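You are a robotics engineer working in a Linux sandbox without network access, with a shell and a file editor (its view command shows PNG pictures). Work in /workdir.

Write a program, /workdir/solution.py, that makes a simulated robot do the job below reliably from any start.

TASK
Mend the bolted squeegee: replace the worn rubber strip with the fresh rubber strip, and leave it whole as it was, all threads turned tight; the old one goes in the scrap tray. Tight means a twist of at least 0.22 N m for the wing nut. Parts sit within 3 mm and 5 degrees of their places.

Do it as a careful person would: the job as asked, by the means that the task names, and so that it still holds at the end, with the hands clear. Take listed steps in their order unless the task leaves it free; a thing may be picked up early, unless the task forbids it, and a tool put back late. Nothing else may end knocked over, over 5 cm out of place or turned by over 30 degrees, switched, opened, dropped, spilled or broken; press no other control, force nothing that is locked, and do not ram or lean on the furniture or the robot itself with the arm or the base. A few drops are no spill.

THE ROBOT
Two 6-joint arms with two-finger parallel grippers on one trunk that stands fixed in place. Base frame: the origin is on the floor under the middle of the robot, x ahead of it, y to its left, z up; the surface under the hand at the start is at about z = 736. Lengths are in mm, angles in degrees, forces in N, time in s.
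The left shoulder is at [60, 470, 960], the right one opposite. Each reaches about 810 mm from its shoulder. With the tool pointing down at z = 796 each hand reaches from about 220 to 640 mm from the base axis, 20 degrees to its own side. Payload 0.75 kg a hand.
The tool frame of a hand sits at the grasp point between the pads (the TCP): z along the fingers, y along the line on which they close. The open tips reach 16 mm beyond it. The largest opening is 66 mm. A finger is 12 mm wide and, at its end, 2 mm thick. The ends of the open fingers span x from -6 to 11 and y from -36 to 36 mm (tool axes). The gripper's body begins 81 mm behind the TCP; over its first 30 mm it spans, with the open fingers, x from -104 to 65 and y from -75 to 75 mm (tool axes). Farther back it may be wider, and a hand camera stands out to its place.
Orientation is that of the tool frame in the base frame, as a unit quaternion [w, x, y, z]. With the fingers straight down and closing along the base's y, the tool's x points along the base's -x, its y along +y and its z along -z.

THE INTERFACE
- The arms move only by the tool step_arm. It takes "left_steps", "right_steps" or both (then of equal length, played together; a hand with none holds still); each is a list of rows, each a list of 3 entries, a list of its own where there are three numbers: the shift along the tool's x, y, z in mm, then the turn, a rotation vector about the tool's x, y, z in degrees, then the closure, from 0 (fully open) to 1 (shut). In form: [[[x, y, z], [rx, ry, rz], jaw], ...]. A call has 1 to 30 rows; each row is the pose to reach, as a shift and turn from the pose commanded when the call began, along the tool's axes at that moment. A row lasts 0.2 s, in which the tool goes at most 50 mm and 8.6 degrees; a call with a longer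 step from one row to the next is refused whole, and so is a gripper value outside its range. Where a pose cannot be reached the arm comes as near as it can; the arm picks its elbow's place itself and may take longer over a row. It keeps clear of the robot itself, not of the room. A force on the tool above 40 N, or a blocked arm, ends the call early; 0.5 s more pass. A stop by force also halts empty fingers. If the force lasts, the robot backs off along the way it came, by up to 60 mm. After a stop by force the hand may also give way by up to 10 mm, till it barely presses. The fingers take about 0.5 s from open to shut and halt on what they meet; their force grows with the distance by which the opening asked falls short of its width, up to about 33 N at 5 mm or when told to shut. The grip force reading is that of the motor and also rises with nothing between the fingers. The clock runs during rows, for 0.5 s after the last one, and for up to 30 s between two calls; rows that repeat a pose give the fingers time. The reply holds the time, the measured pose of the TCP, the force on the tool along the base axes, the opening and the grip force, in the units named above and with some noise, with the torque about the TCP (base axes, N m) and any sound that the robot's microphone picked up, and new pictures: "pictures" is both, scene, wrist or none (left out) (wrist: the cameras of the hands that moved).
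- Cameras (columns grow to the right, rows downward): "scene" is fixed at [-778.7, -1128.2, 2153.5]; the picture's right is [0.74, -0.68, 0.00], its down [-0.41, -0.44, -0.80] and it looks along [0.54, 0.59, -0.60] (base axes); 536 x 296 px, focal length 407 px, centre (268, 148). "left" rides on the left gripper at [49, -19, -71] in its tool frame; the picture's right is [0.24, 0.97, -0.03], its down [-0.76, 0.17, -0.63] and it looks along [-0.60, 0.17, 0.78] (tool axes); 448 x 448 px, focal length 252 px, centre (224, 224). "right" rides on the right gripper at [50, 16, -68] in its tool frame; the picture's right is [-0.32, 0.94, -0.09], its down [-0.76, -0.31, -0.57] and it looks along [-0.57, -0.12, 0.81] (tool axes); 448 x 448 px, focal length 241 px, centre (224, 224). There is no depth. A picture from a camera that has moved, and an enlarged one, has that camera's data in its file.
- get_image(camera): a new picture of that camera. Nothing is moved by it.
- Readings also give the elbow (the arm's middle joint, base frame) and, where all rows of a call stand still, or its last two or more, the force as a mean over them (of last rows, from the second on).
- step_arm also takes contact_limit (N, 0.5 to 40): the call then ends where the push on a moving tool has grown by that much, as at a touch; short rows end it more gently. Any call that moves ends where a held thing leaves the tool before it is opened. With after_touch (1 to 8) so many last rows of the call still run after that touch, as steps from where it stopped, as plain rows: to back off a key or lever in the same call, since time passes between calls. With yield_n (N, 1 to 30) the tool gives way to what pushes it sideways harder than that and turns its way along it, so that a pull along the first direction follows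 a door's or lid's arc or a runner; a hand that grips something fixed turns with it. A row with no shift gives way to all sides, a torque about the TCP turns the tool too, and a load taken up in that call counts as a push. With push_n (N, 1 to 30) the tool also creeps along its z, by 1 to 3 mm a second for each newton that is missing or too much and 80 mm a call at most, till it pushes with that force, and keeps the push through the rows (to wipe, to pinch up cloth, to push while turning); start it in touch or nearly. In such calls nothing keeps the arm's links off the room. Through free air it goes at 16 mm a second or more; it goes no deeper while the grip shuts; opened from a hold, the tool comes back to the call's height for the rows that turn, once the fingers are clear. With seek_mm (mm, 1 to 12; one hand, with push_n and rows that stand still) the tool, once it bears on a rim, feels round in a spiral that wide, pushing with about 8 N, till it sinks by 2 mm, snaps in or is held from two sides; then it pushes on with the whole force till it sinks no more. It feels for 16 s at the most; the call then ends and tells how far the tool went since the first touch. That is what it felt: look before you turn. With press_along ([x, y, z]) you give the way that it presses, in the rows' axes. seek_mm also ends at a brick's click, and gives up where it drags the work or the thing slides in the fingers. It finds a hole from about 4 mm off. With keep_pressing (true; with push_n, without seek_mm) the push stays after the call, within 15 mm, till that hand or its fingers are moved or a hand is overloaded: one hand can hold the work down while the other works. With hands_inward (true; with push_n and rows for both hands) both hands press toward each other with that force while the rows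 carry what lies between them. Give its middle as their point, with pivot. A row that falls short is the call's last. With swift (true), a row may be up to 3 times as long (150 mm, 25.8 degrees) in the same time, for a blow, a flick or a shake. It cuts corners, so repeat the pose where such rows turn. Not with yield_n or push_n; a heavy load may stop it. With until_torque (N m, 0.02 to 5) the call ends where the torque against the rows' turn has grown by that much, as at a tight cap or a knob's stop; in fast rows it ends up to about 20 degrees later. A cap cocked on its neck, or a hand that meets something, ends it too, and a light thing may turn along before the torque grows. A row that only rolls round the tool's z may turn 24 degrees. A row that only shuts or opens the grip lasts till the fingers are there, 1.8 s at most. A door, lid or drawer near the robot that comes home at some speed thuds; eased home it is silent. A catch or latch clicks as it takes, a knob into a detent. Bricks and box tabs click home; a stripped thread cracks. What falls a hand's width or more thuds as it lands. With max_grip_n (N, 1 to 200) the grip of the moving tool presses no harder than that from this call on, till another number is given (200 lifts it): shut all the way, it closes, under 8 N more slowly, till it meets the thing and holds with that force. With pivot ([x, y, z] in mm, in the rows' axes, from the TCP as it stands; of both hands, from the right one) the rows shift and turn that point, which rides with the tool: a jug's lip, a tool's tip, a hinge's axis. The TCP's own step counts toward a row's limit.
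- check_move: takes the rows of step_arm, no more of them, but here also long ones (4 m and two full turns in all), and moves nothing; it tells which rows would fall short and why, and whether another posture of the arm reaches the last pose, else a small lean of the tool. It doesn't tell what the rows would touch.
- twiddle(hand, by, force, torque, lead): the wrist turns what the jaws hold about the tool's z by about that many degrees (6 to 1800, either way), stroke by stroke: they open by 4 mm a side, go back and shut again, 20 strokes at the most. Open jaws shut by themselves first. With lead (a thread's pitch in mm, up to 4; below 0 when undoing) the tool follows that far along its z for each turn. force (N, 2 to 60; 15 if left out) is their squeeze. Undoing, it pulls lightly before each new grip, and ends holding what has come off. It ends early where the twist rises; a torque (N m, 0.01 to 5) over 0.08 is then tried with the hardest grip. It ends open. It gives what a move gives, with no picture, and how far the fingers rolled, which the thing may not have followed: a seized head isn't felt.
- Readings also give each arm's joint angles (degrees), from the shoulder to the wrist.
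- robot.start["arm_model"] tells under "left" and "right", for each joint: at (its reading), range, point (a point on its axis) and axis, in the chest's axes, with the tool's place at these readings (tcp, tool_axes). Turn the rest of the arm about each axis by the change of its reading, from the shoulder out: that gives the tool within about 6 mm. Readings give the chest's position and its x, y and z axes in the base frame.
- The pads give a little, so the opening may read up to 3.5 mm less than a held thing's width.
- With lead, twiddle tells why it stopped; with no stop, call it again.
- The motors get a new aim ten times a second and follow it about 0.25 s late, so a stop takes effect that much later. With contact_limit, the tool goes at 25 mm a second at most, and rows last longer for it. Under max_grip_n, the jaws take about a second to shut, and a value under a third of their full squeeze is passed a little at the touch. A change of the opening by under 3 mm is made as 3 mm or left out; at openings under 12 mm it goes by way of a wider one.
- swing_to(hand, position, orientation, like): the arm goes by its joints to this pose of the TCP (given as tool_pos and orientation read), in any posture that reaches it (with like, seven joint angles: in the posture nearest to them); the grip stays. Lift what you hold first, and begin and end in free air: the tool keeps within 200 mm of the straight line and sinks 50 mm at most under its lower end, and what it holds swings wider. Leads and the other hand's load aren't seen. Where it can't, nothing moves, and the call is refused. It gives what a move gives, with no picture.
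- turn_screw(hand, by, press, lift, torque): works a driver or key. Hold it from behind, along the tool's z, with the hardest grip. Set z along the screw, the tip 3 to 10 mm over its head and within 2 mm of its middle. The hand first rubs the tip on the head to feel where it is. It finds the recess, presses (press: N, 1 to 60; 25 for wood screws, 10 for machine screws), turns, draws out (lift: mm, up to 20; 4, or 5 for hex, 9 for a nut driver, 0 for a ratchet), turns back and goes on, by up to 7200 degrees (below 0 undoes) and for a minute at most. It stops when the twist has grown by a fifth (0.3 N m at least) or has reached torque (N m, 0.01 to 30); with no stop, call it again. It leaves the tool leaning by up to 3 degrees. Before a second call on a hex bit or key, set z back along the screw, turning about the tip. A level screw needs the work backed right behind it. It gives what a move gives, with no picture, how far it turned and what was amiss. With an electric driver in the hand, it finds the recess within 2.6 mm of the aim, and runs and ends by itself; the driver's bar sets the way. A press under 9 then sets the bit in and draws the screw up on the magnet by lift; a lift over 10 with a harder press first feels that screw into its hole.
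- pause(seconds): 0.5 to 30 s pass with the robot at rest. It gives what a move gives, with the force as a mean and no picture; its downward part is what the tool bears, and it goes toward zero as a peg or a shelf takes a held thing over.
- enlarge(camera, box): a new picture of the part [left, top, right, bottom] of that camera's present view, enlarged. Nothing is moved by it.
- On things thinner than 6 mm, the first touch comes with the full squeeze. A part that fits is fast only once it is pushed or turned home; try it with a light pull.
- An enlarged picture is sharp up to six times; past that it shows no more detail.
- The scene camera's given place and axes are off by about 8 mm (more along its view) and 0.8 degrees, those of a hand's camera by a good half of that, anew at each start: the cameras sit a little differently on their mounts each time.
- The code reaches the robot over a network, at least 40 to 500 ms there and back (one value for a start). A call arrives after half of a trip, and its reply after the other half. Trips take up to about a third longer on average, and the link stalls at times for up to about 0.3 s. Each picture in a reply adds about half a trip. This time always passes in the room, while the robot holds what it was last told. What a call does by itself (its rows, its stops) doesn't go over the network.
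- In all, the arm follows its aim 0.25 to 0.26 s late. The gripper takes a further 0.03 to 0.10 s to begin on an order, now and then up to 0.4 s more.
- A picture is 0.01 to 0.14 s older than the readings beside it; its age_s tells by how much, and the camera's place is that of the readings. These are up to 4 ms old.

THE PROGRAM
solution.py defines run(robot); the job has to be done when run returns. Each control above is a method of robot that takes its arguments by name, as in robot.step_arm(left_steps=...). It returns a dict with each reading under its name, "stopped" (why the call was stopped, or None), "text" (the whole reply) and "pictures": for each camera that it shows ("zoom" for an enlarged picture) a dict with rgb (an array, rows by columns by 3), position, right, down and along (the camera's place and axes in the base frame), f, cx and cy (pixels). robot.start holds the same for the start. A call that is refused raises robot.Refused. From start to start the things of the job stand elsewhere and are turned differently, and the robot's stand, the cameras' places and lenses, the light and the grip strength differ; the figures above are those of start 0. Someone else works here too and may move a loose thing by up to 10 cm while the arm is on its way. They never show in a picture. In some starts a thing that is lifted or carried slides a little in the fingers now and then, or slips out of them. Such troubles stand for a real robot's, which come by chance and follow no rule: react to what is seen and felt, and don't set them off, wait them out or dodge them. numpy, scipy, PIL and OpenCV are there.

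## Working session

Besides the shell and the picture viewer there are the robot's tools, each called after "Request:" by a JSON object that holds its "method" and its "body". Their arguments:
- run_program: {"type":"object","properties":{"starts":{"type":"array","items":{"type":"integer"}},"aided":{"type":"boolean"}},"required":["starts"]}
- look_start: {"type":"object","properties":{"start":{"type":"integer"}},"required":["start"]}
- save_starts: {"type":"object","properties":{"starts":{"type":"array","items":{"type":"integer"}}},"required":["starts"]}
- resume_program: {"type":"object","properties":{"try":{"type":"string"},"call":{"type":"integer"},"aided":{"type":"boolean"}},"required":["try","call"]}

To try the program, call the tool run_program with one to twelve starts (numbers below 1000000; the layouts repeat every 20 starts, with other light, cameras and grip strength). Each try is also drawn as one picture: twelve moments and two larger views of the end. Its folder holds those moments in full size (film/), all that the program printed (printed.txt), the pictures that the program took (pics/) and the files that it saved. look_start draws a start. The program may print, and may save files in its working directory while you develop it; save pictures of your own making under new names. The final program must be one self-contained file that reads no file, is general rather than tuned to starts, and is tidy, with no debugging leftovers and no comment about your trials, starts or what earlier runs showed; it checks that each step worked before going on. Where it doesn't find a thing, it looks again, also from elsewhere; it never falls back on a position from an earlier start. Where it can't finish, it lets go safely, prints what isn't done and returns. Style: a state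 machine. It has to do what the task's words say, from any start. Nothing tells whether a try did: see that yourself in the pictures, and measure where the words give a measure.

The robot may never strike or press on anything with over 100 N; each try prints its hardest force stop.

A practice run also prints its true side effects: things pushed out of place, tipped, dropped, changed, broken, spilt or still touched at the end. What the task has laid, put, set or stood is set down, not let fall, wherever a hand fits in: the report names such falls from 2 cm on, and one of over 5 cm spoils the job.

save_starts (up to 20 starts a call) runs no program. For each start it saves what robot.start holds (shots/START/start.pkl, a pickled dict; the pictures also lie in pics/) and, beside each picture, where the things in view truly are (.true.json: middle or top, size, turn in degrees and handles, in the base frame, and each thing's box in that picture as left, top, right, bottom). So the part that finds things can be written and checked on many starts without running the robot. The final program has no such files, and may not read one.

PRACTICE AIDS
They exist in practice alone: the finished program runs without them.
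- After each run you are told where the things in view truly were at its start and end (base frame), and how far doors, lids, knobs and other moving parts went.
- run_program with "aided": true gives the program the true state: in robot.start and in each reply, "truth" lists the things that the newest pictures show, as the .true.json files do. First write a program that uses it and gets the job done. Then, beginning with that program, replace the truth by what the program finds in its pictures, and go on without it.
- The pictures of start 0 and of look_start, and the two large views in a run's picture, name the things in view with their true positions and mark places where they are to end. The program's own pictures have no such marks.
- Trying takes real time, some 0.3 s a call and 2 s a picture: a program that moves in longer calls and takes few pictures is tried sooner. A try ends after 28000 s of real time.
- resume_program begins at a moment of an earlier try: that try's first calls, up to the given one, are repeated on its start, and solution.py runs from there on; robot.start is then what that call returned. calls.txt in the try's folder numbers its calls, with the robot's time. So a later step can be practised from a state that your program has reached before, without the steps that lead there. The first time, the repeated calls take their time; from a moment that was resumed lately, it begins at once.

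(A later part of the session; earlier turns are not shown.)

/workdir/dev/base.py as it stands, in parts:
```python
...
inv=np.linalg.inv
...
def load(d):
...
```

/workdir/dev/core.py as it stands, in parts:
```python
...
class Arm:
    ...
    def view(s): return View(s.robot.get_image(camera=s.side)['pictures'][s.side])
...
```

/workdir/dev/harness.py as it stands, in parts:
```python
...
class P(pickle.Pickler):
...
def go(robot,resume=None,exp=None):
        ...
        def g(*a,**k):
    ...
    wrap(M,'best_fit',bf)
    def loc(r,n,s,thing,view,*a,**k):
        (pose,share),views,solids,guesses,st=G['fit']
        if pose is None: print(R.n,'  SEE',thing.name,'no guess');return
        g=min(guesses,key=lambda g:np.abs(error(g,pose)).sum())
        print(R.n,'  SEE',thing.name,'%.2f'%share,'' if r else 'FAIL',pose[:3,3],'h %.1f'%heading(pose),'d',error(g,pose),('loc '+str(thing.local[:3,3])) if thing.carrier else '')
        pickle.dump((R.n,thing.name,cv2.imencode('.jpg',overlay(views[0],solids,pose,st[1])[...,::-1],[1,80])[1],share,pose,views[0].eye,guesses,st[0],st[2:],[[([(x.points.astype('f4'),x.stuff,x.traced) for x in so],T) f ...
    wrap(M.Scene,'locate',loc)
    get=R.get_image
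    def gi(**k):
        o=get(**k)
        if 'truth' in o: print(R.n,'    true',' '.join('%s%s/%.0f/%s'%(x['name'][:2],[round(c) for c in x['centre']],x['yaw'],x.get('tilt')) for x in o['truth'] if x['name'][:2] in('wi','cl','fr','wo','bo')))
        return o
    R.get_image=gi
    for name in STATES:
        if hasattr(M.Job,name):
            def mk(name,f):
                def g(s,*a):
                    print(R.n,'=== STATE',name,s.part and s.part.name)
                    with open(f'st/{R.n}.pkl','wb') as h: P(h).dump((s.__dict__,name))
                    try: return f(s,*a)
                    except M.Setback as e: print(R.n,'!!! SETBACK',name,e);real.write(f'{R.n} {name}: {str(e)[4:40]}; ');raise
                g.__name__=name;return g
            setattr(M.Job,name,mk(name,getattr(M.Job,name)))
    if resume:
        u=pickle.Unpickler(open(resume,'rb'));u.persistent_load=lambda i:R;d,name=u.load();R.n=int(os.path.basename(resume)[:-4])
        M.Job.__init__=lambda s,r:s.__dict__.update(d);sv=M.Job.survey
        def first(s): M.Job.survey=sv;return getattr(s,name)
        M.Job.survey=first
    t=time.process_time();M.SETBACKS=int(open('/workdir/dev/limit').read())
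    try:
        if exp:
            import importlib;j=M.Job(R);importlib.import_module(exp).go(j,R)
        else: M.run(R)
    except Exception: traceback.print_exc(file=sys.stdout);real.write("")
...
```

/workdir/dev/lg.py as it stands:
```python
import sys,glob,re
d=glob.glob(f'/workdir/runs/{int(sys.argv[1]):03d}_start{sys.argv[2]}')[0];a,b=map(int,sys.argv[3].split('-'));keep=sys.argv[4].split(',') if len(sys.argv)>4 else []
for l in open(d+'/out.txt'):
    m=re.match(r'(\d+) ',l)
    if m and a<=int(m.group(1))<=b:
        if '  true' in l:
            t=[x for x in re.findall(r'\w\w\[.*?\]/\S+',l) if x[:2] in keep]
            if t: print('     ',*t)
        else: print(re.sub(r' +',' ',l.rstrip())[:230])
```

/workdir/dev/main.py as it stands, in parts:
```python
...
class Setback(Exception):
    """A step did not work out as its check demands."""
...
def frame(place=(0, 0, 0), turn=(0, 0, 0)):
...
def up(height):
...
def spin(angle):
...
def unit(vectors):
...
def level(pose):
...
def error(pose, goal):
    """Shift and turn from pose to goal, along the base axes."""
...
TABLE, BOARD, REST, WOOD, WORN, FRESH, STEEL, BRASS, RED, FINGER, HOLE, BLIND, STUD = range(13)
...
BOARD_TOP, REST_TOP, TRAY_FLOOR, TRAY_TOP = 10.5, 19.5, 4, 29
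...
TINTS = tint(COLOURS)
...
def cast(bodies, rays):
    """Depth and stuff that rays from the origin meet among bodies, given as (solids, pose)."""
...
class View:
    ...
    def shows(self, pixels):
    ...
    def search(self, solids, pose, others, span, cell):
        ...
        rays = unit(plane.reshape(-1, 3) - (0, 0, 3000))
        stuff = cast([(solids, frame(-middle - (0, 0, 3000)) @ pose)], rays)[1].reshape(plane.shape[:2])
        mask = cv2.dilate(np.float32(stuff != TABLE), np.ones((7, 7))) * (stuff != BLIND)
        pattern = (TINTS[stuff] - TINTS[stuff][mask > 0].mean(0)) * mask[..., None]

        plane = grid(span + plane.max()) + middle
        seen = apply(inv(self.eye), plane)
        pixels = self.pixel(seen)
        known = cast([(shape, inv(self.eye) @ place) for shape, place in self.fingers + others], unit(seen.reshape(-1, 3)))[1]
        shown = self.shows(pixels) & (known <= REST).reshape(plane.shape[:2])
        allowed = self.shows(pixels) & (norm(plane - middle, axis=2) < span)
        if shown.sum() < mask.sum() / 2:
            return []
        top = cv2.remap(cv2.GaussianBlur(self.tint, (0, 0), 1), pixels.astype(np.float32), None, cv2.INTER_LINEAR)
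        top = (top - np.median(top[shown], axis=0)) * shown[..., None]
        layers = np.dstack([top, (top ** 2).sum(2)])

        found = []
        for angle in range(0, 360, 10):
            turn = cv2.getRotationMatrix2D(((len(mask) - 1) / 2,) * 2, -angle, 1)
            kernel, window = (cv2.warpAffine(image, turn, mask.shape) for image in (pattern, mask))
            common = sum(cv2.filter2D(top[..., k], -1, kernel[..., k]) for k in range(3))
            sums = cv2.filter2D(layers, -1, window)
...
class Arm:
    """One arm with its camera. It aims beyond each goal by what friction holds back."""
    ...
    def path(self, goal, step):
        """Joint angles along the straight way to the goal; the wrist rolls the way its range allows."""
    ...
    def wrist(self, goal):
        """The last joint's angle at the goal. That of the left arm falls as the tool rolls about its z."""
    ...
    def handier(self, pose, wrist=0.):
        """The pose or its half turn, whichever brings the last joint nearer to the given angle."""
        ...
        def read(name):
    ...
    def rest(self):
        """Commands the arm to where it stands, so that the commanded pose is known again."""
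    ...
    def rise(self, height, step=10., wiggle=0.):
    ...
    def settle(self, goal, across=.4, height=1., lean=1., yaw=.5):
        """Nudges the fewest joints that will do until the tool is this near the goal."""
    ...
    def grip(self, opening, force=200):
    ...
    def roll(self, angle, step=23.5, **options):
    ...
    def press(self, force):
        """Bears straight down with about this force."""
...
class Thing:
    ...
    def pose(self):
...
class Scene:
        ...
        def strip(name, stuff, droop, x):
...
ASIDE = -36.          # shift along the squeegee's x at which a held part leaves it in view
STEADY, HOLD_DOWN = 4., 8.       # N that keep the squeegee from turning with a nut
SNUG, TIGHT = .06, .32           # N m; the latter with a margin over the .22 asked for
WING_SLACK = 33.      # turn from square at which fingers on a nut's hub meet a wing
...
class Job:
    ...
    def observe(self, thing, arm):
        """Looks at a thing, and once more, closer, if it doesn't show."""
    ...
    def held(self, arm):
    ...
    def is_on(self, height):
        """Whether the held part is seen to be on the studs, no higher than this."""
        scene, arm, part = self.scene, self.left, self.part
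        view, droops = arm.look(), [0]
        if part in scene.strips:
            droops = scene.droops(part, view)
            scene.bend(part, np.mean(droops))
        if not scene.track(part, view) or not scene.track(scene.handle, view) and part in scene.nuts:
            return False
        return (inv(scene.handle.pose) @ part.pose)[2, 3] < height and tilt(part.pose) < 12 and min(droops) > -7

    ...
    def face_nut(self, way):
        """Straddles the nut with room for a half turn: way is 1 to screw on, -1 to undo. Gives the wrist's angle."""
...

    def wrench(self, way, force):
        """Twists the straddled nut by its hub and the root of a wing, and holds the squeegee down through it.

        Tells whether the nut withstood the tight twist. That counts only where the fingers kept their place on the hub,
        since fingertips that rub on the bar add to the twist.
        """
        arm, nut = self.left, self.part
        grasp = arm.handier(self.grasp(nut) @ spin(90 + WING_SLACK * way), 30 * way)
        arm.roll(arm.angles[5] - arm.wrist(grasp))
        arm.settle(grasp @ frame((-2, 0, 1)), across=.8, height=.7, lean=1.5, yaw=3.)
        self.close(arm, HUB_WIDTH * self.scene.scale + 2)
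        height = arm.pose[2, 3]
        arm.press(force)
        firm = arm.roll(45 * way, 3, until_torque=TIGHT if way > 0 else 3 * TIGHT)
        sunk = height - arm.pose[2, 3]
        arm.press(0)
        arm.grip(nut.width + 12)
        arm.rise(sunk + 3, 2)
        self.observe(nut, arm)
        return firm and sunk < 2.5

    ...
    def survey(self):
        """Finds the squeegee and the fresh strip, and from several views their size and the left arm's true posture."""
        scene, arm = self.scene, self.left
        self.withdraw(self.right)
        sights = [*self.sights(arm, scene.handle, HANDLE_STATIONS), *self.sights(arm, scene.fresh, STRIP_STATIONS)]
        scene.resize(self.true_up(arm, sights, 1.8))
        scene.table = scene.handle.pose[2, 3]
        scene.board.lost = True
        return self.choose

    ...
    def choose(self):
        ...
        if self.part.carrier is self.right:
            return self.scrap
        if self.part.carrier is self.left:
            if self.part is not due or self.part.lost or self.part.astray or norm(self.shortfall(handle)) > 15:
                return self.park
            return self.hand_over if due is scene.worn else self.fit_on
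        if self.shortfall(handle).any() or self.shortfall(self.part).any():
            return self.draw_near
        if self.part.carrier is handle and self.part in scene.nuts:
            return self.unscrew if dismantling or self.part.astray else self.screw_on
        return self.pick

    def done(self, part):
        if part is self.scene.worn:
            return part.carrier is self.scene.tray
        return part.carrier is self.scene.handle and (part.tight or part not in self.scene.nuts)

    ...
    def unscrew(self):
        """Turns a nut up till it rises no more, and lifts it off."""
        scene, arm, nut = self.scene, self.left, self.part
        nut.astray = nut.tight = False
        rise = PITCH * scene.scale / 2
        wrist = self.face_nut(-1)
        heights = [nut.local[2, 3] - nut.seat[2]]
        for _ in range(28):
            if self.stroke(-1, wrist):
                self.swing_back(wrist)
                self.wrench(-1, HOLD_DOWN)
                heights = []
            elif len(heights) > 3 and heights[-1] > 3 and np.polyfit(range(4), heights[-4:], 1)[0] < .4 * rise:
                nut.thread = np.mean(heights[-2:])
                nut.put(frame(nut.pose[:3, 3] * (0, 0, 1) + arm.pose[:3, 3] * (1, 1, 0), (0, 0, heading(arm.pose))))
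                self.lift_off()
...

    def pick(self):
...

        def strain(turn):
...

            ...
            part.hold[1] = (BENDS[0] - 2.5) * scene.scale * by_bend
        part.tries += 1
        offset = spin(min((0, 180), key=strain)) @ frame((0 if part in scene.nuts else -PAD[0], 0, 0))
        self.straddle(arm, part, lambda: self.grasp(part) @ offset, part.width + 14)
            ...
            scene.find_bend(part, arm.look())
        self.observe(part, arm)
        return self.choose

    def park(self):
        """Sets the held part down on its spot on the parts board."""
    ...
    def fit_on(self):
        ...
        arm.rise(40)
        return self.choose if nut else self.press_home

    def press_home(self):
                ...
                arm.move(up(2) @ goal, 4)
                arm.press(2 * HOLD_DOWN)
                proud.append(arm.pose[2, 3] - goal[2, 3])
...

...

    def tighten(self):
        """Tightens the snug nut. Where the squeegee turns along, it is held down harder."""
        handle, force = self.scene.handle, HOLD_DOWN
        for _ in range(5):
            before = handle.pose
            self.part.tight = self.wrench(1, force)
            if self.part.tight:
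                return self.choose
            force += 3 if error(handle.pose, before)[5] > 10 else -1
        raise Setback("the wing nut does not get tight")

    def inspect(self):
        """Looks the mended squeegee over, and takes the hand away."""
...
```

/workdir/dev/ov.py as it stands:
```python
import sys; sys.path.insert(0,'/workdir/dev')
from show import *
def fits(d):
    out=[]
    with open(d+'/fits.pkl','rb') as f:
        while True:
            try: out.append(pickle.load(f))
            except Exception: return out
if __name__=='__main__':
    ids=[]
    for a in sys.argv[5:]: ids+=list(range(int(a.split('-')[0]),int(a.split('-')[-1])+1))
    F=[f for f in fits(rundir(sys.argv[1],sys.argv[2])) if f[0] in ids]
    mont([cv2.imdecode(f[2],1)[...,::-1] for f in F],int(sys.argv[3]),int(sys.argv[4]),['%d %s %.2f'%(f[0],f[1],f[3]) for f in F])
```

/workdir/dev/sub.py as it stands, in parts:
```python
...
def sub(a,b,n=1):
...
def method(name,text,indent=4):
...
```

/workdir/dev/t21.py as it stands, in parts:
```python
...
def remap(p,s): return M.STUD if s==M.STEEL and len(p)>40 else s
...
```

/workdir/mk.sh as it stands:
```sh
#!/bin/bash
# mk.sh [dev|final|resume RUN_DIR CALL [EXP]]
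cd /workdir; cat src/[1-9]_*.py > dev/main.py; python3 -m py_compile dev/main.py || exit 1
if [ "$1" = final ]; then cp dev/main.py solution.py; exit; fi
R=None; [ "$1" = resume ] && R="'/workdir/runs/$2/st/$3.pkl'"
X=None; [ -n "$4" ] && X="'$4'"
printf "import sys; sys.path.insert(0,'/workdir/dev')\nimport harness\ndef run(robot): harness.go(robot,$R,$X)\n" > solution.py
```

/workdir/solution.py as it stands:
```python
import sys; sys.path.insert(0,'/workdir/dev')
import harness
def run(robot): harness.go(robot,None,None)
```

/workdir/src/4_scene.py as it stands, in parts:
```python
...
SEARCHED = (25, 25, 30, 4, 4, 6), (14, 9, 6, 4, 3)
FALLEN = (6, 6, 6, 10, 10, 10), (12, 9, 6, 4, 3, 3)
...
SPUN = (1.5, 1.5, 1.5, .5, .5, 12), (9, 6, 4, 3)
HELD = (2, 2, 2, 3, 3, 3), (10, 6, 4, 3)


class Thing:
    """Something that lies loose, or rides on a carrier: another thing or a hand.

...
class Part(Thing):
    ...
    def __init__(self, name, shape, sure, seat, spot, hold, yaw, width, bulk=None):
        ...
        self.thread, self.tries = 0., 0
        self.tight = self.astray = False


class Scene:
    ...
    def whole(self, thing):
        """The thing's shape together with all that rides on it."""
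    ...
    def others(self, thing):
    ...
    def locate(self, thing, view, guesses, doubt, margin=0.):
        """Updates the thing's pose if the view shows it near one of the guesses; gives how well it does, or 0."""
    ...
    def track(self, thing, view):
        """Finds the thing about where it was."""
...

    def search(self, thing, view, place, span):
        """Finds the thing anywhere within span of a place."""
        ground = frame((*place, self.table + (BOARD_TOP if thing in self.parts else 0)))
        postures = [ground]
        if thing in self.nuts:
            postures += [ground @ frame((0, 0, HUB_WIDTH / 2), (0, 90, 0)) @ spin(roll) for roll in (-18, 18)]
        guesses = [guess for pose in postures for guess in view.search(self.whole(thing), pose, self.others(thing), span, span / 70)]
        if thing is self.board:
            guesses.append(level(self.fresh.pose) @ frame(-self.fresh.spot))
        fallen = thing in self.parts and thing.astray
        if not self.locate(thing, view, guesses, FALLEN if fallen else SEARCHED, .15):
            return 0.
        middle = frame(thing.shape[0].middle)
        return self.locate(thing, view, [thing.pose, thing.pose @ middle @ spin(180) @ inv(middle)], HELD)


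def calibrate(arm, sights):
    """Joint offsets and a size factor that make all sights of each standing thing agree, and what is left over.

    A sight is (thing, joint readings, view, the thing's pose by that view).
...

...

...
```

```bash
cd /workdir; cat dev/snug.py; cat > dev/tq.py <<'EOF'
import sys,glob; sys.path.insert(0,'/workdir/dev')
from show import *
for d in sorted(glob.glob(f'/workdir/runs/{int(sys.argv[1]):03d}_start*')):
    L=load(d);out=[]
    def tr(i,step,p):
        while 'truth' not in L[i][2] or L[i][0]!='get_image': i+=step
        T=L[i][2]['truth'];b=[x for x in T if x['name'].startswith('bo')][0];n=min([x for x in T if x['name'].startswith('wi')],key=lambda x:np.hypot(x['centre'][0]-p[0],x['centre'][1]-p[1]))
        return b['yaw'],n['yaw']-b['yaw']
    for i,(n,kw,o,t) in enumerate(L):
        if n=='step_arm' and .2<kw.get('until_torque',0)<.7 and kw['left_steps'][-1][1][2]>0:
            p=L[i-1][2];a=tr(i,-1,o['left_tool_pos']);b=tr(i,1,o['left_tool_pos']);w=lambda x:(x+180)%360-180
            out.append('%d T%.2f>%.2f q%d nut%d sq%d Fz%d'%(i,p['left_wrist_torque'][2],o['left_wrist_torque'][2],p['left_joint angles'][-1]-o['left_joint angles'][-1],w(a[1]-b[1]),w(a[0]-b[0]),o['left_ft_force'][2]))
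            last=o['text']
    print(d[-2:],' | '.join(out))
print(last)
EOF
python3 dev/tq.py 46
```

```text
import sys,glob; sys.path.insert(0,'/workdir/dev')
from base import *
for d in sorted(glob.glob(f'/workdir/runs/{int(sys.argv[1]):03d}_start*')):
    out=[];want=None
    for i,(n,kw,o,t) in enumerate(load(d)):
        if 'until_torque' in kw and (o['stopped'] or kw['until_torque']>.2):
            want=(i,kw['until_torque']*np.sign(kw['left_steps'][0][1][2]),'S' if o['stopped'] else '-');p=np.array(o['left_tool_pos'])
        if want and 'truth' in o and n=='get_image':
            T=o['truth'];W=[x for x in T if x['name']=='wing nut'];B=[x for x in T if x['name'].startswith('bolted')]
            if W and B:
                w=min(W,key=lambda x:np.linalg.norm(np.array(x['centre'][:2])-p[:2]))
                out.append('%d:%g%s=%d'%(*want,(w['yaw']-B[0]['yaw']+20)%360-20))
            want=None
    print(d[-7:],*out)
35 935 T-0.02>-0.08 q32 nut35 sq1 Fz0 | 1106 T0.05>0.10 q24 nut25 sq2 Fz4 | 1268 T-0.01>-0.10 q15 nut17 sq2 Fz3
37 783 T0.02>0.05 q5 nut5 sq1 Fz0 | 939 T0.00>-0.07 q12 nut13 sq0 Fz1 | 1112 T0.05>0.04 q9 nut9 sq1 Fz1
38 910 T0.00>0.05 q5 nut3 sq0 Fz3 | 1086 T0.05>0.06 q30 nut27 sq2 Fz2 | 1239 T0.02>-0.01 q24 nut23 sq0 Fz3
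40 881 T-0.01>0.00 q20 nut20 sq1 Fz1 | 1041 T0.05>0.00 q27 nut24 sq2 Fz2 | 1209 T0.00>0.11 q4 nut3 sq1 Fz0
41 969 T0.02>0.04 q23 nut21 sq2 Fz1 | 1156 T0.03>-0.01 q34 nut32 sq2 Fz3 | 1372 T0.04>0.07 q21 nut19 sq1 Fz3
42 917 T0.00>0.40 q43 nut43 sq1 Fz12 | 930 T0.00>0.13 q4 nut1 sq3 Fz3 | 1099 T0.03>0.06 q19 nut18 sq1 Fz0 | 1269 T0.08>-0.09 q23 nut24 sq2 Fz1
44 904 T0.04>0.00 q37 nut38 sq2 Fz0 | 1053 T0.06>0.07 q15 nut7 sq9 Fz3 | 1236 T0.18>0.05 q20 nut22 sq1 Fz4
46 818 T0.06>-0.04 q27 nut28 sq1 Fz1 | 988 T0.03>0.06 q17 nut19 sq1 Fz2 | 1143 T0.03>-0.01 q12 nut15 sq0 Fz1
47 1012 T0.02>-0.01 q35 nut32 sq1 Fz0 | 1176 T0.00>0.07 q9 nut9 sq0 Fz2 | 1340 T0.08>0.11 q21 nut20 sq0 Fz4
48 
56 845 T0.10>-0.01 q18 nut18 sq0 Fz2 | 999 T0.10>-0.07 q14 nut14 sq0 Fz0 | 1174 T0.05>-0.01 q10 nut9 sq0 Fz2
59 970 T0.02>0.01 q29 nut28 sq1 Fz4 | 1111 T-0.05>-0.11 q15 nut16 sq0 Fz2 | 1244 T-0.07>-0.03 q15 nut14 sq1 Fz2
t: 1910.6
left_tool_pos: [311.6, 243.7, 795.0]
left_orientation: [-0.009, 0.695, 0.719, -0.024]
left_ft_force: [1.1, -1.5, 2.6]
left_wrist_torque: [0.16, 0.17, -0.03]
left_finger_gap: 14.0
left_finger_force: 32.9
left_joint angles: [40.4, 18.5, 0.0, 122.0, 4.1, 40.8, -50.8]
left_elbow: [175.1, 371.9, 1226.0]
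right_tool_pos: [302.5, -421.4, 983.3]
right_orientation: [-0.006, -0.012, 1.0, 0.001]
right_ft_force: [-1.1, -0.1, 0.3]
right_wrist_torque: [0.0, 0.01, 0.02]
right_finger_gap: 58.0
right_finger_force: 0.1
right_joint angles: [11.1, -18.6, 0.0, 124.2, 0.3, 75.2, 9.6]
right_elbow: [22.0, -478.2, 1263.2]
left joints allow a turn about the tool's z of: [120.0, -220.0]
chest position: [-0.3, -0.1, 960.0]
chest axes: [[1.0, 0.0, 0.0001], [0.0, 1.0, 0.0001], [-0.0001, -0.0001, 1.0]]
stopped in row 7 (left hand): the torque grew by the amount asked; the commanded pose is now the measured one
```

```bash
cd /workdir; cat > dev/e5.py <<'EOF'
from main import *
def go(j,R):
    scene,arm=j.scene,j.left
    for nut in scene.nuts:
        j.part=nut;j.face_nut(1);way=1
        grasp = arm.handier(j.grasp(nut) @ spin(90 + WING_SLACK * way), 30 * way)
        arm.roll(arm.angles[5] - arm.wrist(grasp))
        arm.settle(grasp @ frame((-2, 0, 1)), across=.8, height=.7, lean=1.5, yaw=3.)
        def tr():
            T=R.get_image(camera='left')['truth'];p=arm.pose[:3,3]
            b=[x for x in T if x['name'].startswith('bo')][0];n=min([x for x in T if x['name'].startswith('wi')],key=lambda x:np.hypot(x['centre'][0]-p[0],x['centre'][1]-p[1]))
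            return b['yaw'],round(n['yaw']-b['yaw'],1)
        out=[tr()]
        arm.grip(0);arm.press(8)
        for k in range(9):
            arm.roll(1.2);o=R.pause(seconds=.5);out.append((o['left_wrist_torque'][2],round(float(arm.angles[5]),1),*tr()))
        print('RES',out)
        arm.rest();arm.grip(nut.width+12);arm.rise(30)
EOF
grep -n "STATE inspect" runs/046_start38/out.txt; c=$(grep "STATE inspect" runs/046_start38/out.txt | cut -d' ' -f1); ./mk.sh resume 046_start38 $c e5; echo $c
```

```text
1504:1244 === STATE inspect None
1244
```

Request:
{"method": "resume_program", "body": {"try": "046_start38", "call": 1244, "aided": true}}

```text
start 38: the program ran to its end; ended at 1858 s after 144 calls; force stops 0; side effects: none; picture: runs/047_start38/film.png
truly, at the start (base frame, mm): bolted squeegee middle [442.0, 110.0, 764.0], turned -115.0 degrees; fresh rubber strip middle [384.0, 415.0, 766.0], turned -88.0 degrees; clamp bar middle [414.0, 123.0, 769.0], turned -115.0 degrees; wing nut middle [444.0, 186.0, 783.0], turned -115.0 degrees; wing nut middle [414.0, 123.0, 783.0], turned -115.0 degrees; wing nut middle [384.0, 59.0, 784.0], turned 108.0 degrees; worn rubber strip middle [403.0, 128.0, 760.0], turned -115.0 degrees; scrap top [469.0, -168.0, 748.0], turned -94.0 degrees; squeegee parts board middle [490.0, 419.0, 754.0], turned -88.0 degrees; scrap tray middle [469.0, -168.0, 759.0], turned -94.0 degrees
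truly, at the end (base frame, mm): bolted squeegee middle [413.0, 133.0, 764.0], turned -114.0 degrees; fresh rubber strip middle [373.0, 150.0, 760.0], turned -114.0 degrees; clamp bar middle [384.0, 145.0, 769.0], turned -114.0 degrees; wing nut middle [385.0, 146.0, 783.0], turned -41.0 degrees; wing nut middle [356.0, 81.0, 783.0], turned 116.0 degrees; worn rubber strip middle [468.0, -167.0, 752.0], turned 85.0 degrees; scrap top [474.0, -167.0, 748.0], turned -95.0 degrees; scrap tray middle [474.0, -167.0, 759.0], turned -95.0 degrees; squeegee parts board middle [490.0, 419.0, 754.0], turned -88.0 degrees; leaflet middle [794.0, 168.0, 876.0], turned -88.0 degrees
1388 l move [357.6  83.8 821.7] err [-0.6  0.4 -0.7  0.2  0.
```

```bash
cd /workdir; grep RES runs/047_start38/out.txt; python3 dev/lg.py 46 44 1095-1125 wi,bo | sed 's/wi\[5[^ ]* [^ ]* [^ ]*//g' | cut -c1-170; echo; python3 dev/lg.py 46 47 444-456 bo | cut -c1-170
```

```text
RES [(-108.0, 78.0), (0.14, -21.0, -110.0, 78.0), (0.21, -22.1, -110.0, 77.0), (0.21, -23.3, -110.0, 77.0), (0.24, -24.4, -110.0, 76.0), (0.3, -24.9, -110.0, 76.0), (0.32, -26.7, -110.0, 75.0), (0.3, -27.4, -110.0, 74.0), (0.44, -28.4, -110.0, 73.0), (0.39, -29.9, -110.0, 72.0)]
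RES [(-110.0, 62.0), (0.2, -48.0, -111.0, 62.0), (0.32, -48.9, -111.0, 61.0), (0.35, -49.7, -111.0, 61.0), (0.38, -50.9, -112.0, 61.0), (0.41, -51.9, -112.0, 61.0), (0.43, -52.8, -112.0, 60.0), (0.5, -54.0, -112.0, 58.0), (0.44, -55.2, -112.0, 57.0), (0.5, -56.4, -113.0, 57.0)]
RES [(-113.0, 237.0), (0.16, -40.2, -113.0, 236.0), (0.28, -40.9, -113.0, 235.0), (0.32, -42.0, -114.0, 236.0), (0.37, -43.0, -114.0, 235.0), (0.37, -43.9, -114.0, 234.0), (0.4, -45.1, -114.0, 233.0), (0.44, -46.3, -114.0, 232.0), (0.45, -47.4, -114.0, 231.0), (0.45, -48.5, -114.0, 230.0)]
1097 l settle 10 [-0.4 0.4 -0. 0.7 0. -0.1]
1098 dip [ 0.2 0.1 2.6 0.2 -0.2 -0.4]
1099 press 4.0 [313.5 84.6 797.7]
1100 roll 2 q5 148 [313.5 84.6 797.7] 31.0
1101 roll -4 q5 151 [313.5 84.6 797.7] 31.0
1102 roll 4 q5 148 [313.5 84.6 797.7] 31.0
1103 roll -2 q5 150 [313.5 84.6 797.7] 31.0
1105 roll 290 q5 -139 [312.2 85.5 796.6] 31.0
1106 press 0 [311.8 85.7 796.8]
      bo[354, 154, 760]/-94/0 wi[331, 223, 778]/-147/0 wi[326, 157, 778]/-140/0 wi[321, 91, 783]/-100/0
1107 SEE wing nut 0.82 [311.8 85.3 769.3] h -11.4 d [-0.1 0. -0.3 -0.1 -1. 0.2] loc [ 0.2 0.4 27.4]
1107 SEE squeegee 0.51 FAIL [319.1 150.7 736.4] h -5.6 d [-0.8 1.4 -0.8 -0. 0. -0.7]
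1107 SEE squeegee 0.51 FAIL [319.1 150.7 736.4] h -5.6 d [-0.8 1.4 -0.8 -0. 0. -0.7]
1108 l move [311.8 85.7 812.5] err [ 1.5 -1.7 6.7 -0.4 -0.4 -0.2] q5 -139
      bo[352, 157, 768]/-94/1 wi[329, 225, 787]/-147/1 wi[324, 159, 787]/-140/1 wi[319, 93, 792]/-100/1
1109 SEE squeegee 0.43 FAIL [314.7 150.5 738.2] h -5.6 d [-5.2 1.2 1. 0.1 -0.1 -0.7]
1109 SEE squeegee 0.43 FAIL [314.7 150.5 738.2] h -5.6 d [-5.2 1.2 1. 0.1 -0.1 -0.7]
1110 l move [311.8 85.7 796.8] err [ 1.4 -2.4 -0. -0.4 -0.3 -0.1] q5 -139
1111 l move [311.8 85.7 796.8] err [ 0.7 -1. 0.1 -0.2 -0.1 -0.1] q5 -139
1111 !!! SETBACK fit_on the wing nut binds on the studs
1111 === STATE recover wing nut
1112 r grip 53 52.2
1113 r move [ 300. -423. 988.1] err [-1.3 -0.4 0.8 -0. -0.1 -0.2] q5 15
1114 l grip 53 52.9
1115 l move [312.9 85.3 838.1] err [ 0.8 -0. 0.5 0.1 -0.2 0.3] q5 -139
1117 l move [319.9 149.3 978.1] err [-0.5 0.6 0.6 -0.2 0. 0.2] q5 40
      bo[353, 156, 760]/-94/0 wi[329, 224, 778]/-146/0 wi[324, 158, 778]/-139/0 wi[320, 92, 783]/-100/0
1118 SEE squeegee 0.91 [315.2 151.8 741.1] h -5.4 d [-1. -0.8 3. -0.7 1.9 4.7]
1118 SEE squeegee 0.91 [315.2 151.9 741.3] h -5.3 d [-0.1 0. 0.2 -0.1 0.3 0. ]
1119 l move [310.3 86.5 836.6] err [-1.9 -1. 0.8 0.2 -0.1 -0.2] q5 53
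      bo[353, 156, 760]/-94/0 wi[329, 224, 778]/-146/0 wi[324, 158, 778]/-139/0 wi[320, 92, 783]/-100/0
1120 SEE squeegee 0.92 [315.9 153.1 738.7] h -5.0 d [ 0.7 1.2 -2.6 0.3 0.7 0.3]
1120 SEE wing nut 0.80 [310. 86.8 771.9] h -12.4 d [-0.5 -0.2 -0.6 0. -0. -7.3] loc [ -0.4 -66.4 33.5]
1120 === STATE screw_on wing nut
1121 l move [310. 86.8 826. ] err [-0.3 -1.2 1.9 -0.2 0.1 0. ] q5 83
      bo[353, 156, 760]/-94/0 wi[329, 224, 778]/-146/0 wi[324, 158, 778]/-139/0 wi[320, 92, 783]/-100/0
1122 SEE squeegee 0.79 [316.1 151.8 738.3] h -5.2 d [ 0.6 -1.1 -0.4 -0. 0.1 -0.2]
1122 SEE wing nut 0.81 [310.5 85.9 771.3] h -11.6 d [ 0.4 -0.1 -0.5 -0. -0. 0.9] loc [ 0.4 -66.2 33. ]
1123 l move [310.5 85.9 815.4] err [-0.2 -0.6 0.6 -0. 0. -0. ] q5 83
1124 l move [310.5 85.9 795.4] err [ 0.2 -0.5 0.5 -0.1 -0. -0.1] q5 83
      bo[353, 156, 760]/-94/0 wi[329, 224, 778]/-146/0 wi[324, 158, 778]/-139/0 wi[320, 92, 783]/-100/0
1125 SEE squeegee 0.67 FAIL [316.1 152.6 737.8] h -5.3 d [-0.4 0.9 -0.5 0. 0. -0.1]
1125 SEE squeegee 0.69 [315.9 152.7 738. ] h -5.1 d [-0.6 1. -0.3 0.1 0.1 0.1]
1125 SEE wing nut 0.80 [310.5 86.7 770.7] h -12.9 d [ 0.5 -0.1 -0.2 -0. 0. -1.4] loc [ 0.5 -66.2 32.8]

445 roll -183 q5 33 [315.8 188.3 799.1] 32.9
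446 press 0 [315.9 188.5 799.5]
447 l grip 48 48.1
448 roll 180 q5 -146 [316.3 188.6 799.7] 48.1
      bo[340, 110, 766]/-98/0
449 SEE squeegee 0.42 FAIL [302.7 116.7 733.2] h -6.4 d [ 0.3 2.4 0.5 0. -0. 1.7]
449 SEE squeegee 0.42 FAIL [302.7 116.7 733.2] h -6.4 d [ 0.3 2.4 0.5 0. -0. 1.7]
450 SEE squeegee 0.50 FAIL [304. 117.5 732.9] h -8.0 d [ 1.6 3.2 0.2 -0.1 0.1 0.1]
450 SEE squeegee 0.50 FAIL [304. 117.5 732.9] h -8.0 d [ 1.6 3.2 0.2 -0.1 0.1 0.1]
450 !!! SETBACK unscrew the wing nut is not where it was
450 === STATE recover wing nut
451 r grip 66 66.1
452 r move [ 300. -423.1 992.3] err [-0.5 -1.3 3.2 0.2 -0.7 -0.2] q5 9
453 l grip 58 58.0
454 l move [316.5 188.4 842.3] err [-1. 0.2 0.2 -0.2 0. -0.1] q5 -146
456 l move [302.4 114.3 982.3] err [-1.1 -0.4 0.8 -0.1 -0. 0.1] q5 45
```

```bash
cd /workdir; cat > dev/p1.py <<'EOF'
import sys; sys.path.insert(0,'/workdir/dev')
from sub import *
sub("""        if not scene.track(part, view) or not scene.track(scene.handle, view) and part in scene.nuts:
            return False
""","""        if not scene.track(part, view):
            return False
        scene.track(scene.handle, view)
""")
# tighter
sub("STEADY, HOLD_DOWN = 4., 8. ","STEADY, HOLD_DOWN = 4., 9. ")
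sub("arm.press(2 * HOLD_DOWN)","arm.press(SEATING)")
sub("SNUG, TIGHT = .06, .32 ","SEATING = 16.                    # N that push a strip or the bar down the studs\nSNUG, TIGHT = .06, .4  ")
sub("def wrench(self, way, force):","def wrench(self, way, force, twist):")
sub("withstood the tight twist","withstood the twist")
sub("until_torque=TIGHT if way > 0 else 3 * TIGHT)","until_torque=twist)")
sub("self.wrench(-1, HOLD_DOWN)","self.wrench(-1, HOLD_DOWN, 2.4 * TIGHT)")
method('tighten','''
    def tighten(self):
        """Tightens the snug nut. Where the squeegee turns along, it is held down harder and the margin is cut."""
        handle, force = self.scene.handle, HOLD_DOWN
        for twist in np.linspace(TIGHT, .8 * TIGHT, 5):
            before = handle.pose
            self.part.fast = self.wrench(1, force, twist)
            if self.part.fast:
                return self.choose
            force += 3 if error(handle.pose, before)[5] > 10 else -1
        raise Setback("the wing nut does not get tight")
''')
sub("self.tight = self.astray = False","self.fast = self.astray = False")
sub("nut.astray = nut.tight = False","nut.astray = nut.fast = False")
sub("""        return part.carrier is self.scene.handle and (part.tight or part not in self.scene.nuts)""","""        return part.carrier is self.scene.handle and part.fast""")
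sub("""        if self.part.carrier is handle and self.part in scene.nuts:
            return self.unscrew if dismantling or self.part.astray else self.screw_on
        return self.pick
""","""        if self.part.carrier is not handle:
            return self.pick
        if dismantling or self.part.astray:
            return self.unscrew if self.part in scene.nuts else self.pick
        return self.screw_on if self.part in scene.nuts else self.press_home
""")
sub("return self.choose if nut else self.press_home","return self.choose")
sub("""                self.observe(part, arm)
                return self.choose
        part.lost""","""                self.observe(part, arm)
                part.fast = True
                return self.choose
        part.lost""")
sub("""        part.tries += 1
""","""        part.tries, part.fast = part.tries + 1, False
""")
# search over other things
sub("""        known = cast([(shape, inv(self.eye) @ place) for shape, place in self.fingers + others], unit(seen.reshape(-1, 3)))[1]
        shown = self.shows(pixels) & (known <= REST).reshape(plane.shape[:2])
""","""        known = cast([(shape, inv(self.eye) @ place) for shape, place in self.fingers + others], unit(seen.reshape(-1, 3)))[1]
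        known = known.reshape(plane.shape[:2])
        top = cv2.remap(cv2.GaussianBlur(self.tint, (0, 0), 1), pixels.astype(np.float32), None, cv2.INTER_LINEAR)
        covered = norm(top - TINTS[solids[0].stuff], axis=2) < norm(top - TINTS[known], axis=2)
        shown = self.shows(pixels) & ((known <= REST) | covered & (known != BLIND))
""")
sub("""        top = cv2.remap(cv2.GaussianBlur(self.tint, (0, 0), 1), pixels.astype(np.float32), None, cv2.INTER_LINEAR)
        top = (top""","""        top = (top""")
method_s='''
    def search(self, thing, view, place, span):
        """Finds the thing anywhere within span of a place. A fallen part may lie on other things, and a nut on its side."""
        def guesses(postures):
            return [guess for posture in postures
                    for guess in view.search(self.whole(thing), ground @ posture, self.others(thing), span, span / 70)]

        ground = frame((*place, self.table + (BOARD_TOP if thing in self.parts else 0)))
        fallen = thing in self.parts and thing.astray
        upright = guesses([up(0), up(12), up(24)] if fallen else [up(0)])
        if thing is self.board:
            upright.append(level(self.fresh.pose) @ frame(-self.fresh.spot))
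        if not self.locate(thing, view, upright, FALLEN if fallen else SEARCHED, .15):
            if thing not in self.nuts or not self.locate(thing, view, guesses(LYING), FALLEN, .25):
                return 0.
        middle = frame(thing.shape[0].middle)
        return self.locate(thing, view, [thing.pose, thing.pose @ middle @ spin(180) @ inv(middle)], HELD)
'''
s=open('/workdir/src/4_scene.py').read();a=s.index("    def search(self, thing");b=s.index("\n\ndef calibrate")
open('/workdir/src/4_scene.py','w').write(s[:a]+method_s.lstrip('\n')+s[b:])
sub("""HELD = (2, 2, 2, 3, 3, 3), (10, 6, 4, 3)
""","""HELD = (2, 2, 2, 3, 3, 3), (10, 6, 4, 3)

# The ways in which a nut lies on its side: on its hub and either wing, or on both wings.
LYING = [frame((0, 0, 7.1), (0, 90, 0)) @ spin(roll) for roll in (-18, 18)] + [frame((0, 0, 12.3), (0, 121, 0))]
""")
EOF
python3 dev/p1.py
python3 - <<'EOF'
s=open('/workdir/dev/harness.py').read()
s=s.replace("""    get=R.get_image
""","""    INJ=eval(open('/workdir/dev/inject').read());mv=M.Arm.move
    def move(s,goal,*a,**k):
        j=G.get('job');p=j and j.held(s);G['moves']=G.get('moves',0)+1
        if p and INJ and INJ[0]!='stop' and p.name.startswith(INJ[0][0]) and G['state']==INJ[0][1] and G['moves']>=INJ[0][2]:
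            f=INJ.pop(0)[3];e=error(s.pose,goal)*f;g=M.frame(turn=e[3:])@s.pose;g[:3,3]=s.pose[:3,3]+e[:3];mv(s,g,*a,**k)
            s.grip(s.gap+10);s.grip(0);raise M.Setback('the INJECTED slip')
        return mv(s,goal,*a,**k)
    M.Arm.move=move
    get=R.get_image
""")
s=s.replace("""s.part and s.part.name)
""","""s.part and s.part.name);G.update(job=s,state=name,moves=0)
                    if INJ==['stop'] and name in('pick','screw_on') and s.part in s.scene.nuts and not s.part.astray: raise SystemError('stop')
""")
s=s.replace("R.n=int(os.path.basename(resume)[:-4])","R.n=int(os.path.basename(resume)[:-4])\n        for p in d['scene'].parts: p.__dict__.setdefault('fast',getattr(p,'tight',0) or p.carrier is d['scene'].handle and p not in d['scene'].nuts and d['scene'].worn.carrier is d['scene'].tray)")
open('/workdir/dev/harness.py','w').write(s)
EOF
echo "[('cl','park',2,.3),('wo','pick',6,1),('wo','hand_over',5,1),('wo','scrap',1,1),('fr','fit_on',2,.6),('cl','fit_on',4,1),'stop']" > dev/inject; echo 14 > dev/limit
grep "STATE" runs/046_start48/out.txt | sed -n 8,16p; c=$(grep "STATE pick clamp" runs/046_start48/out.txt | head -1| cut -d' ' -f1); ./mk.sh resume 046_start48 $c; echo $c
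```

```text
467 === STATE park wing nut
478 === STATE pick clamp bar
495 === STATE park clamp bar
506 === STATE pick worn strip
540 === STATE hand_over worn strip
559 === STATE scrap worn strip
563 === STATE recover worn strip
605 === STATE recover worn strip
647 === STATE recover worn strip
478
```

Request:
{"method": "resume_program", "body": {"try": "046_start48", "call": 478, "aided": true}}

```text
start 48: the program ran to its end; ended at 1432 s after 398 calls; force stops 0; side effects: none; picture: runs/048_start48/film.png
truly, at the start (base frame, mm): bolted squeegee middle [407.0, 35.0, 755.0], turned -123.0 degrees; fresh rubber strip middle [396.0, 347.0, 757.0], turned -95.0 degrees; clamp bar middle [383.0, 50.0, 760.0], turned -123.0 degrees; wing nut middle [419.0, 106.0, 775.0], turned -159.0 degrees; wing nut middle [383.0, 50.0, 774.0], turned 129.0 degrees; wing nut middle [347.0, -5.0, 775.0], turned 134.0 degrees; worn rubber strip middle [374.0, 56.0, 752.0], turned -123.0 degrees; scrap top [437.0, -241.0, 740.0], turned -112.0 degrees; scrap tray middle [437.0, -241.0, 751.0], turned -112.0 degrees; squeegee parts board middle [495.0, 339.0, 746.0], turned -95.0 degrees
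truly, at the end (base frame, mm): bolted squeegee middle [395.0, 36.0, 755.0], turned -121.0 degrees; fresh rubber strip middle [361.0, 56.0, 752.0], turned -122.0 degrees; clamp bar middle [370.0, 50.0, 760.0], turned 58.0 degrees; wing nut middle [570.0, 409.0, 757.0], turned 85.0 degrees; wing nut middle [560.0, 334.0, 757.0], turned -96.0 degrees; wing nut middle [554.0, 258.0, 757.0], turned -96.0 degrees; worn rubber strip middle [433.0, -242.0, 745.0], turned 68.0 degrees; scrap top [434.0, -241.0, 740.0], turned -112.0 degrees; scrap tray middle [434.0, -241.0, 751.0], turned -112.0 degrees; squeegee parts board middle [495.0, 339.0, 746.0], turned -95.0 degrees; leaflet middle [746.0, 38.0, 869.0], turned -95.0 degrees
500 park: INJECTED slip; 538 pick: INJECTED slip; 589 hand_over: INJECTED slip; 600 hand_over: worn strip is not where it was; 647 scrap: ped in row 17 (right hand): the held; 696 fit_on: INJECTED slip; 798 fit_on: INJECTED slip; SystemError: stop
```

```bash
cd /workdir; cat > dev/story.py <<'EOF'
import sys,glob,re
# states, setbacks, and the true pose of the part after each setback
for d in sorted(glob.glob(f'/workdir/runs/{int(sys.argv[1]):03d}_start'+(sys.argv[2] if len(sys.argv)>2 else '*'))):
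    out='';want=None;part=''
    for l in open(d+'/out.txt'):
        if '=== STATE' in l:
            w=l.split();part=w[4][:2]
            if w[3]!='recover': out+=f' {w[0]}:{w[3]}.{part}'
        elif 'SETBACK' in l: out+='\n  !'+l.split()[0]+' '+l.split('SETBACK')[1].strip()[:70];want=part
        elif want and '  true' in l:
            t=[x for x in re.findall(r'\w\w\[.*?\]/\S+',l) if x[:2]==want]
            if t: out+=' '+' '.join(t).replace(', ',',');want=None
        elif 'Error' in l or l.startswith(('Done','Not done')): out+='\n '+l.strip()[:100]
    print(d[-11:],out)
EOF
python3 dev/story.py 48
```

```text
048_start48  478:pick.cl 496:park.cl
  !500 park the INJECTED slip cl[381,171,746]/-120/4 506:pick.cl 514:park.cl 525:pick.wo
  !538 pick the INJECTED slip wo[367,61,752]/-122/0 544:pick.wo 580:hand_over.wo
  !589 hand_over the INJECTED slip 593:hand_over.wo wo[369,-34,912]/-33/94
  !600 hand_over the worn strip is not where it was 604:park.wo wo[501,342,838]/-85/31 615:pick.wo 626:hand_over.wo 645:scrap.wo
  !647 scrap stopped in row 17 (right hand): the held thing left the tool; th wo[390,-264,766]/-36/1 654:pick.wo 667:scrap.wo 676:pick.fr 692:fit_on.fr
  !696 fit_on the INJECTED slip fr[356,188,749]/-111/7 702:pick.fr 719:fit_on.fr 756:press_home.fr 770:pick.cl 790:fit_on.cl
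  !798 fit_on the INJECTED slip cl[349,66,759]/-122/172 804:pick.cl 822:fit_on.cl 862:press_home.cl 876:pick.wi
 if INJ==['stop'] and name in('pick','screw_on') and s.part in s.scene.nuts and not s.part.astray: ra
 SystemError: stop
```

```bash
cd /workdir; python3 dev/mm.py 3 420 48:48:506,600,654,702,804,808; python3 dev/lg.py 48 48 798-822 cl | cut -c1-170
```

```text
798 l grip 0 0.0
798 !!! SETBACK fit_on the INJECTED slip
798 === STATE recover clamp bar
799 r grip 54 52.0
800 r move [ 300. -422.9 982.1] err [ 0.8 0.3 1.8 0.1 -0.3 0.3] q5 11
801 l grip 54 53.2
802 l move [373.4 52.5 832.1] err [ 2.6 -0.6 3.6 0.1 -0.7 0. ] q5 -67
803 l move [358. 74.6 972.1] err [-0.1 -0.4 5.5 -0.1 -1. -0.1] q5 53
      cl[349, 66, 759]/-122/172
804 SEE clamp bar 0.95 [357.1 67.5 750.3] h 148.3 d [ 1.6 -0.3 -4.3 -0.1 0.1 -1.7]
804 SEE clamp bar 0.95 [357.1 67.5 750.1] h 148.3 d [ 0. -0. -0.3 -0. -0.1 0. ]
804 === STATE pick clamp bar
805 l move [354.7 63.7 798.7] err [ 3.4 -0.6 5.3 0.2 -1.2 -0.3] q5 -65
      cl[349, 66, 759]/-122/172
806 SEE clamp bar 0.94 [357.3 66.7 752. ] h 148.3 d [ 0.2 -0.8 1.9 0.1 -0.1 0.1]
807 l move [355. 62.8 790.7] err [ 2.8 -0.3 5. -0. -1.2 -0. ] q5 -65
808 l move [355. 62.8 770.7] err [ 3.4 1.2 -7.1 0.4 -1. -0.5] q5 -64
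      cl[349, 65, 759]/-122/172
809 SEE clamp bar 0.94 [357.9 67. 752. ] h 148.2 d [ 0.6 0.3 -0. 0.2 -0.2 -0.1]
819 l settle 10 [-0.4 -0.6 -0.7 -0.1 0.1 0.1]
820 l grip 0 22.6
821 l move [356.2 64. 796.1] err [ 3.5 -0.3 5.9 0.1 -1.2 0.1] q5 -65
      cl[346, 66, 777]/-122/171
822 SEE clamp bar 0.86 [354.3 67.5 769.9] h 148.2 d [ 0.3 0.3 -1.1 0.1 -0.6 0. ] loc [ 3.8 0. 20.3]
822 === STATE fit_on clamp barTraceback (most recent call last):
  File "/workdir/dev/mm.py", line 14, in <module>
    mont(ims,int(sys.argv[1]),int(sys.argv[2]),lab)
    ~~~~^^^^^^^^^^^^^^^^^^^^^^^^^^^^^^^^^^^^^^^^^^^
  File "/workdir/dev/show.py", line 15, in mont
    cv2.imwrite(out,W[...,::-1])
    ~~~~~~~~~~~^^^^^^^^^^^^^^^^^
cv2.error: OpenCV(4.12.0) /io/opencv/modules/imgcodecs/src/loadsave.cpp:1146: error: (-215:Assertion failed) !_img.empty() in function 'imwrite'
```

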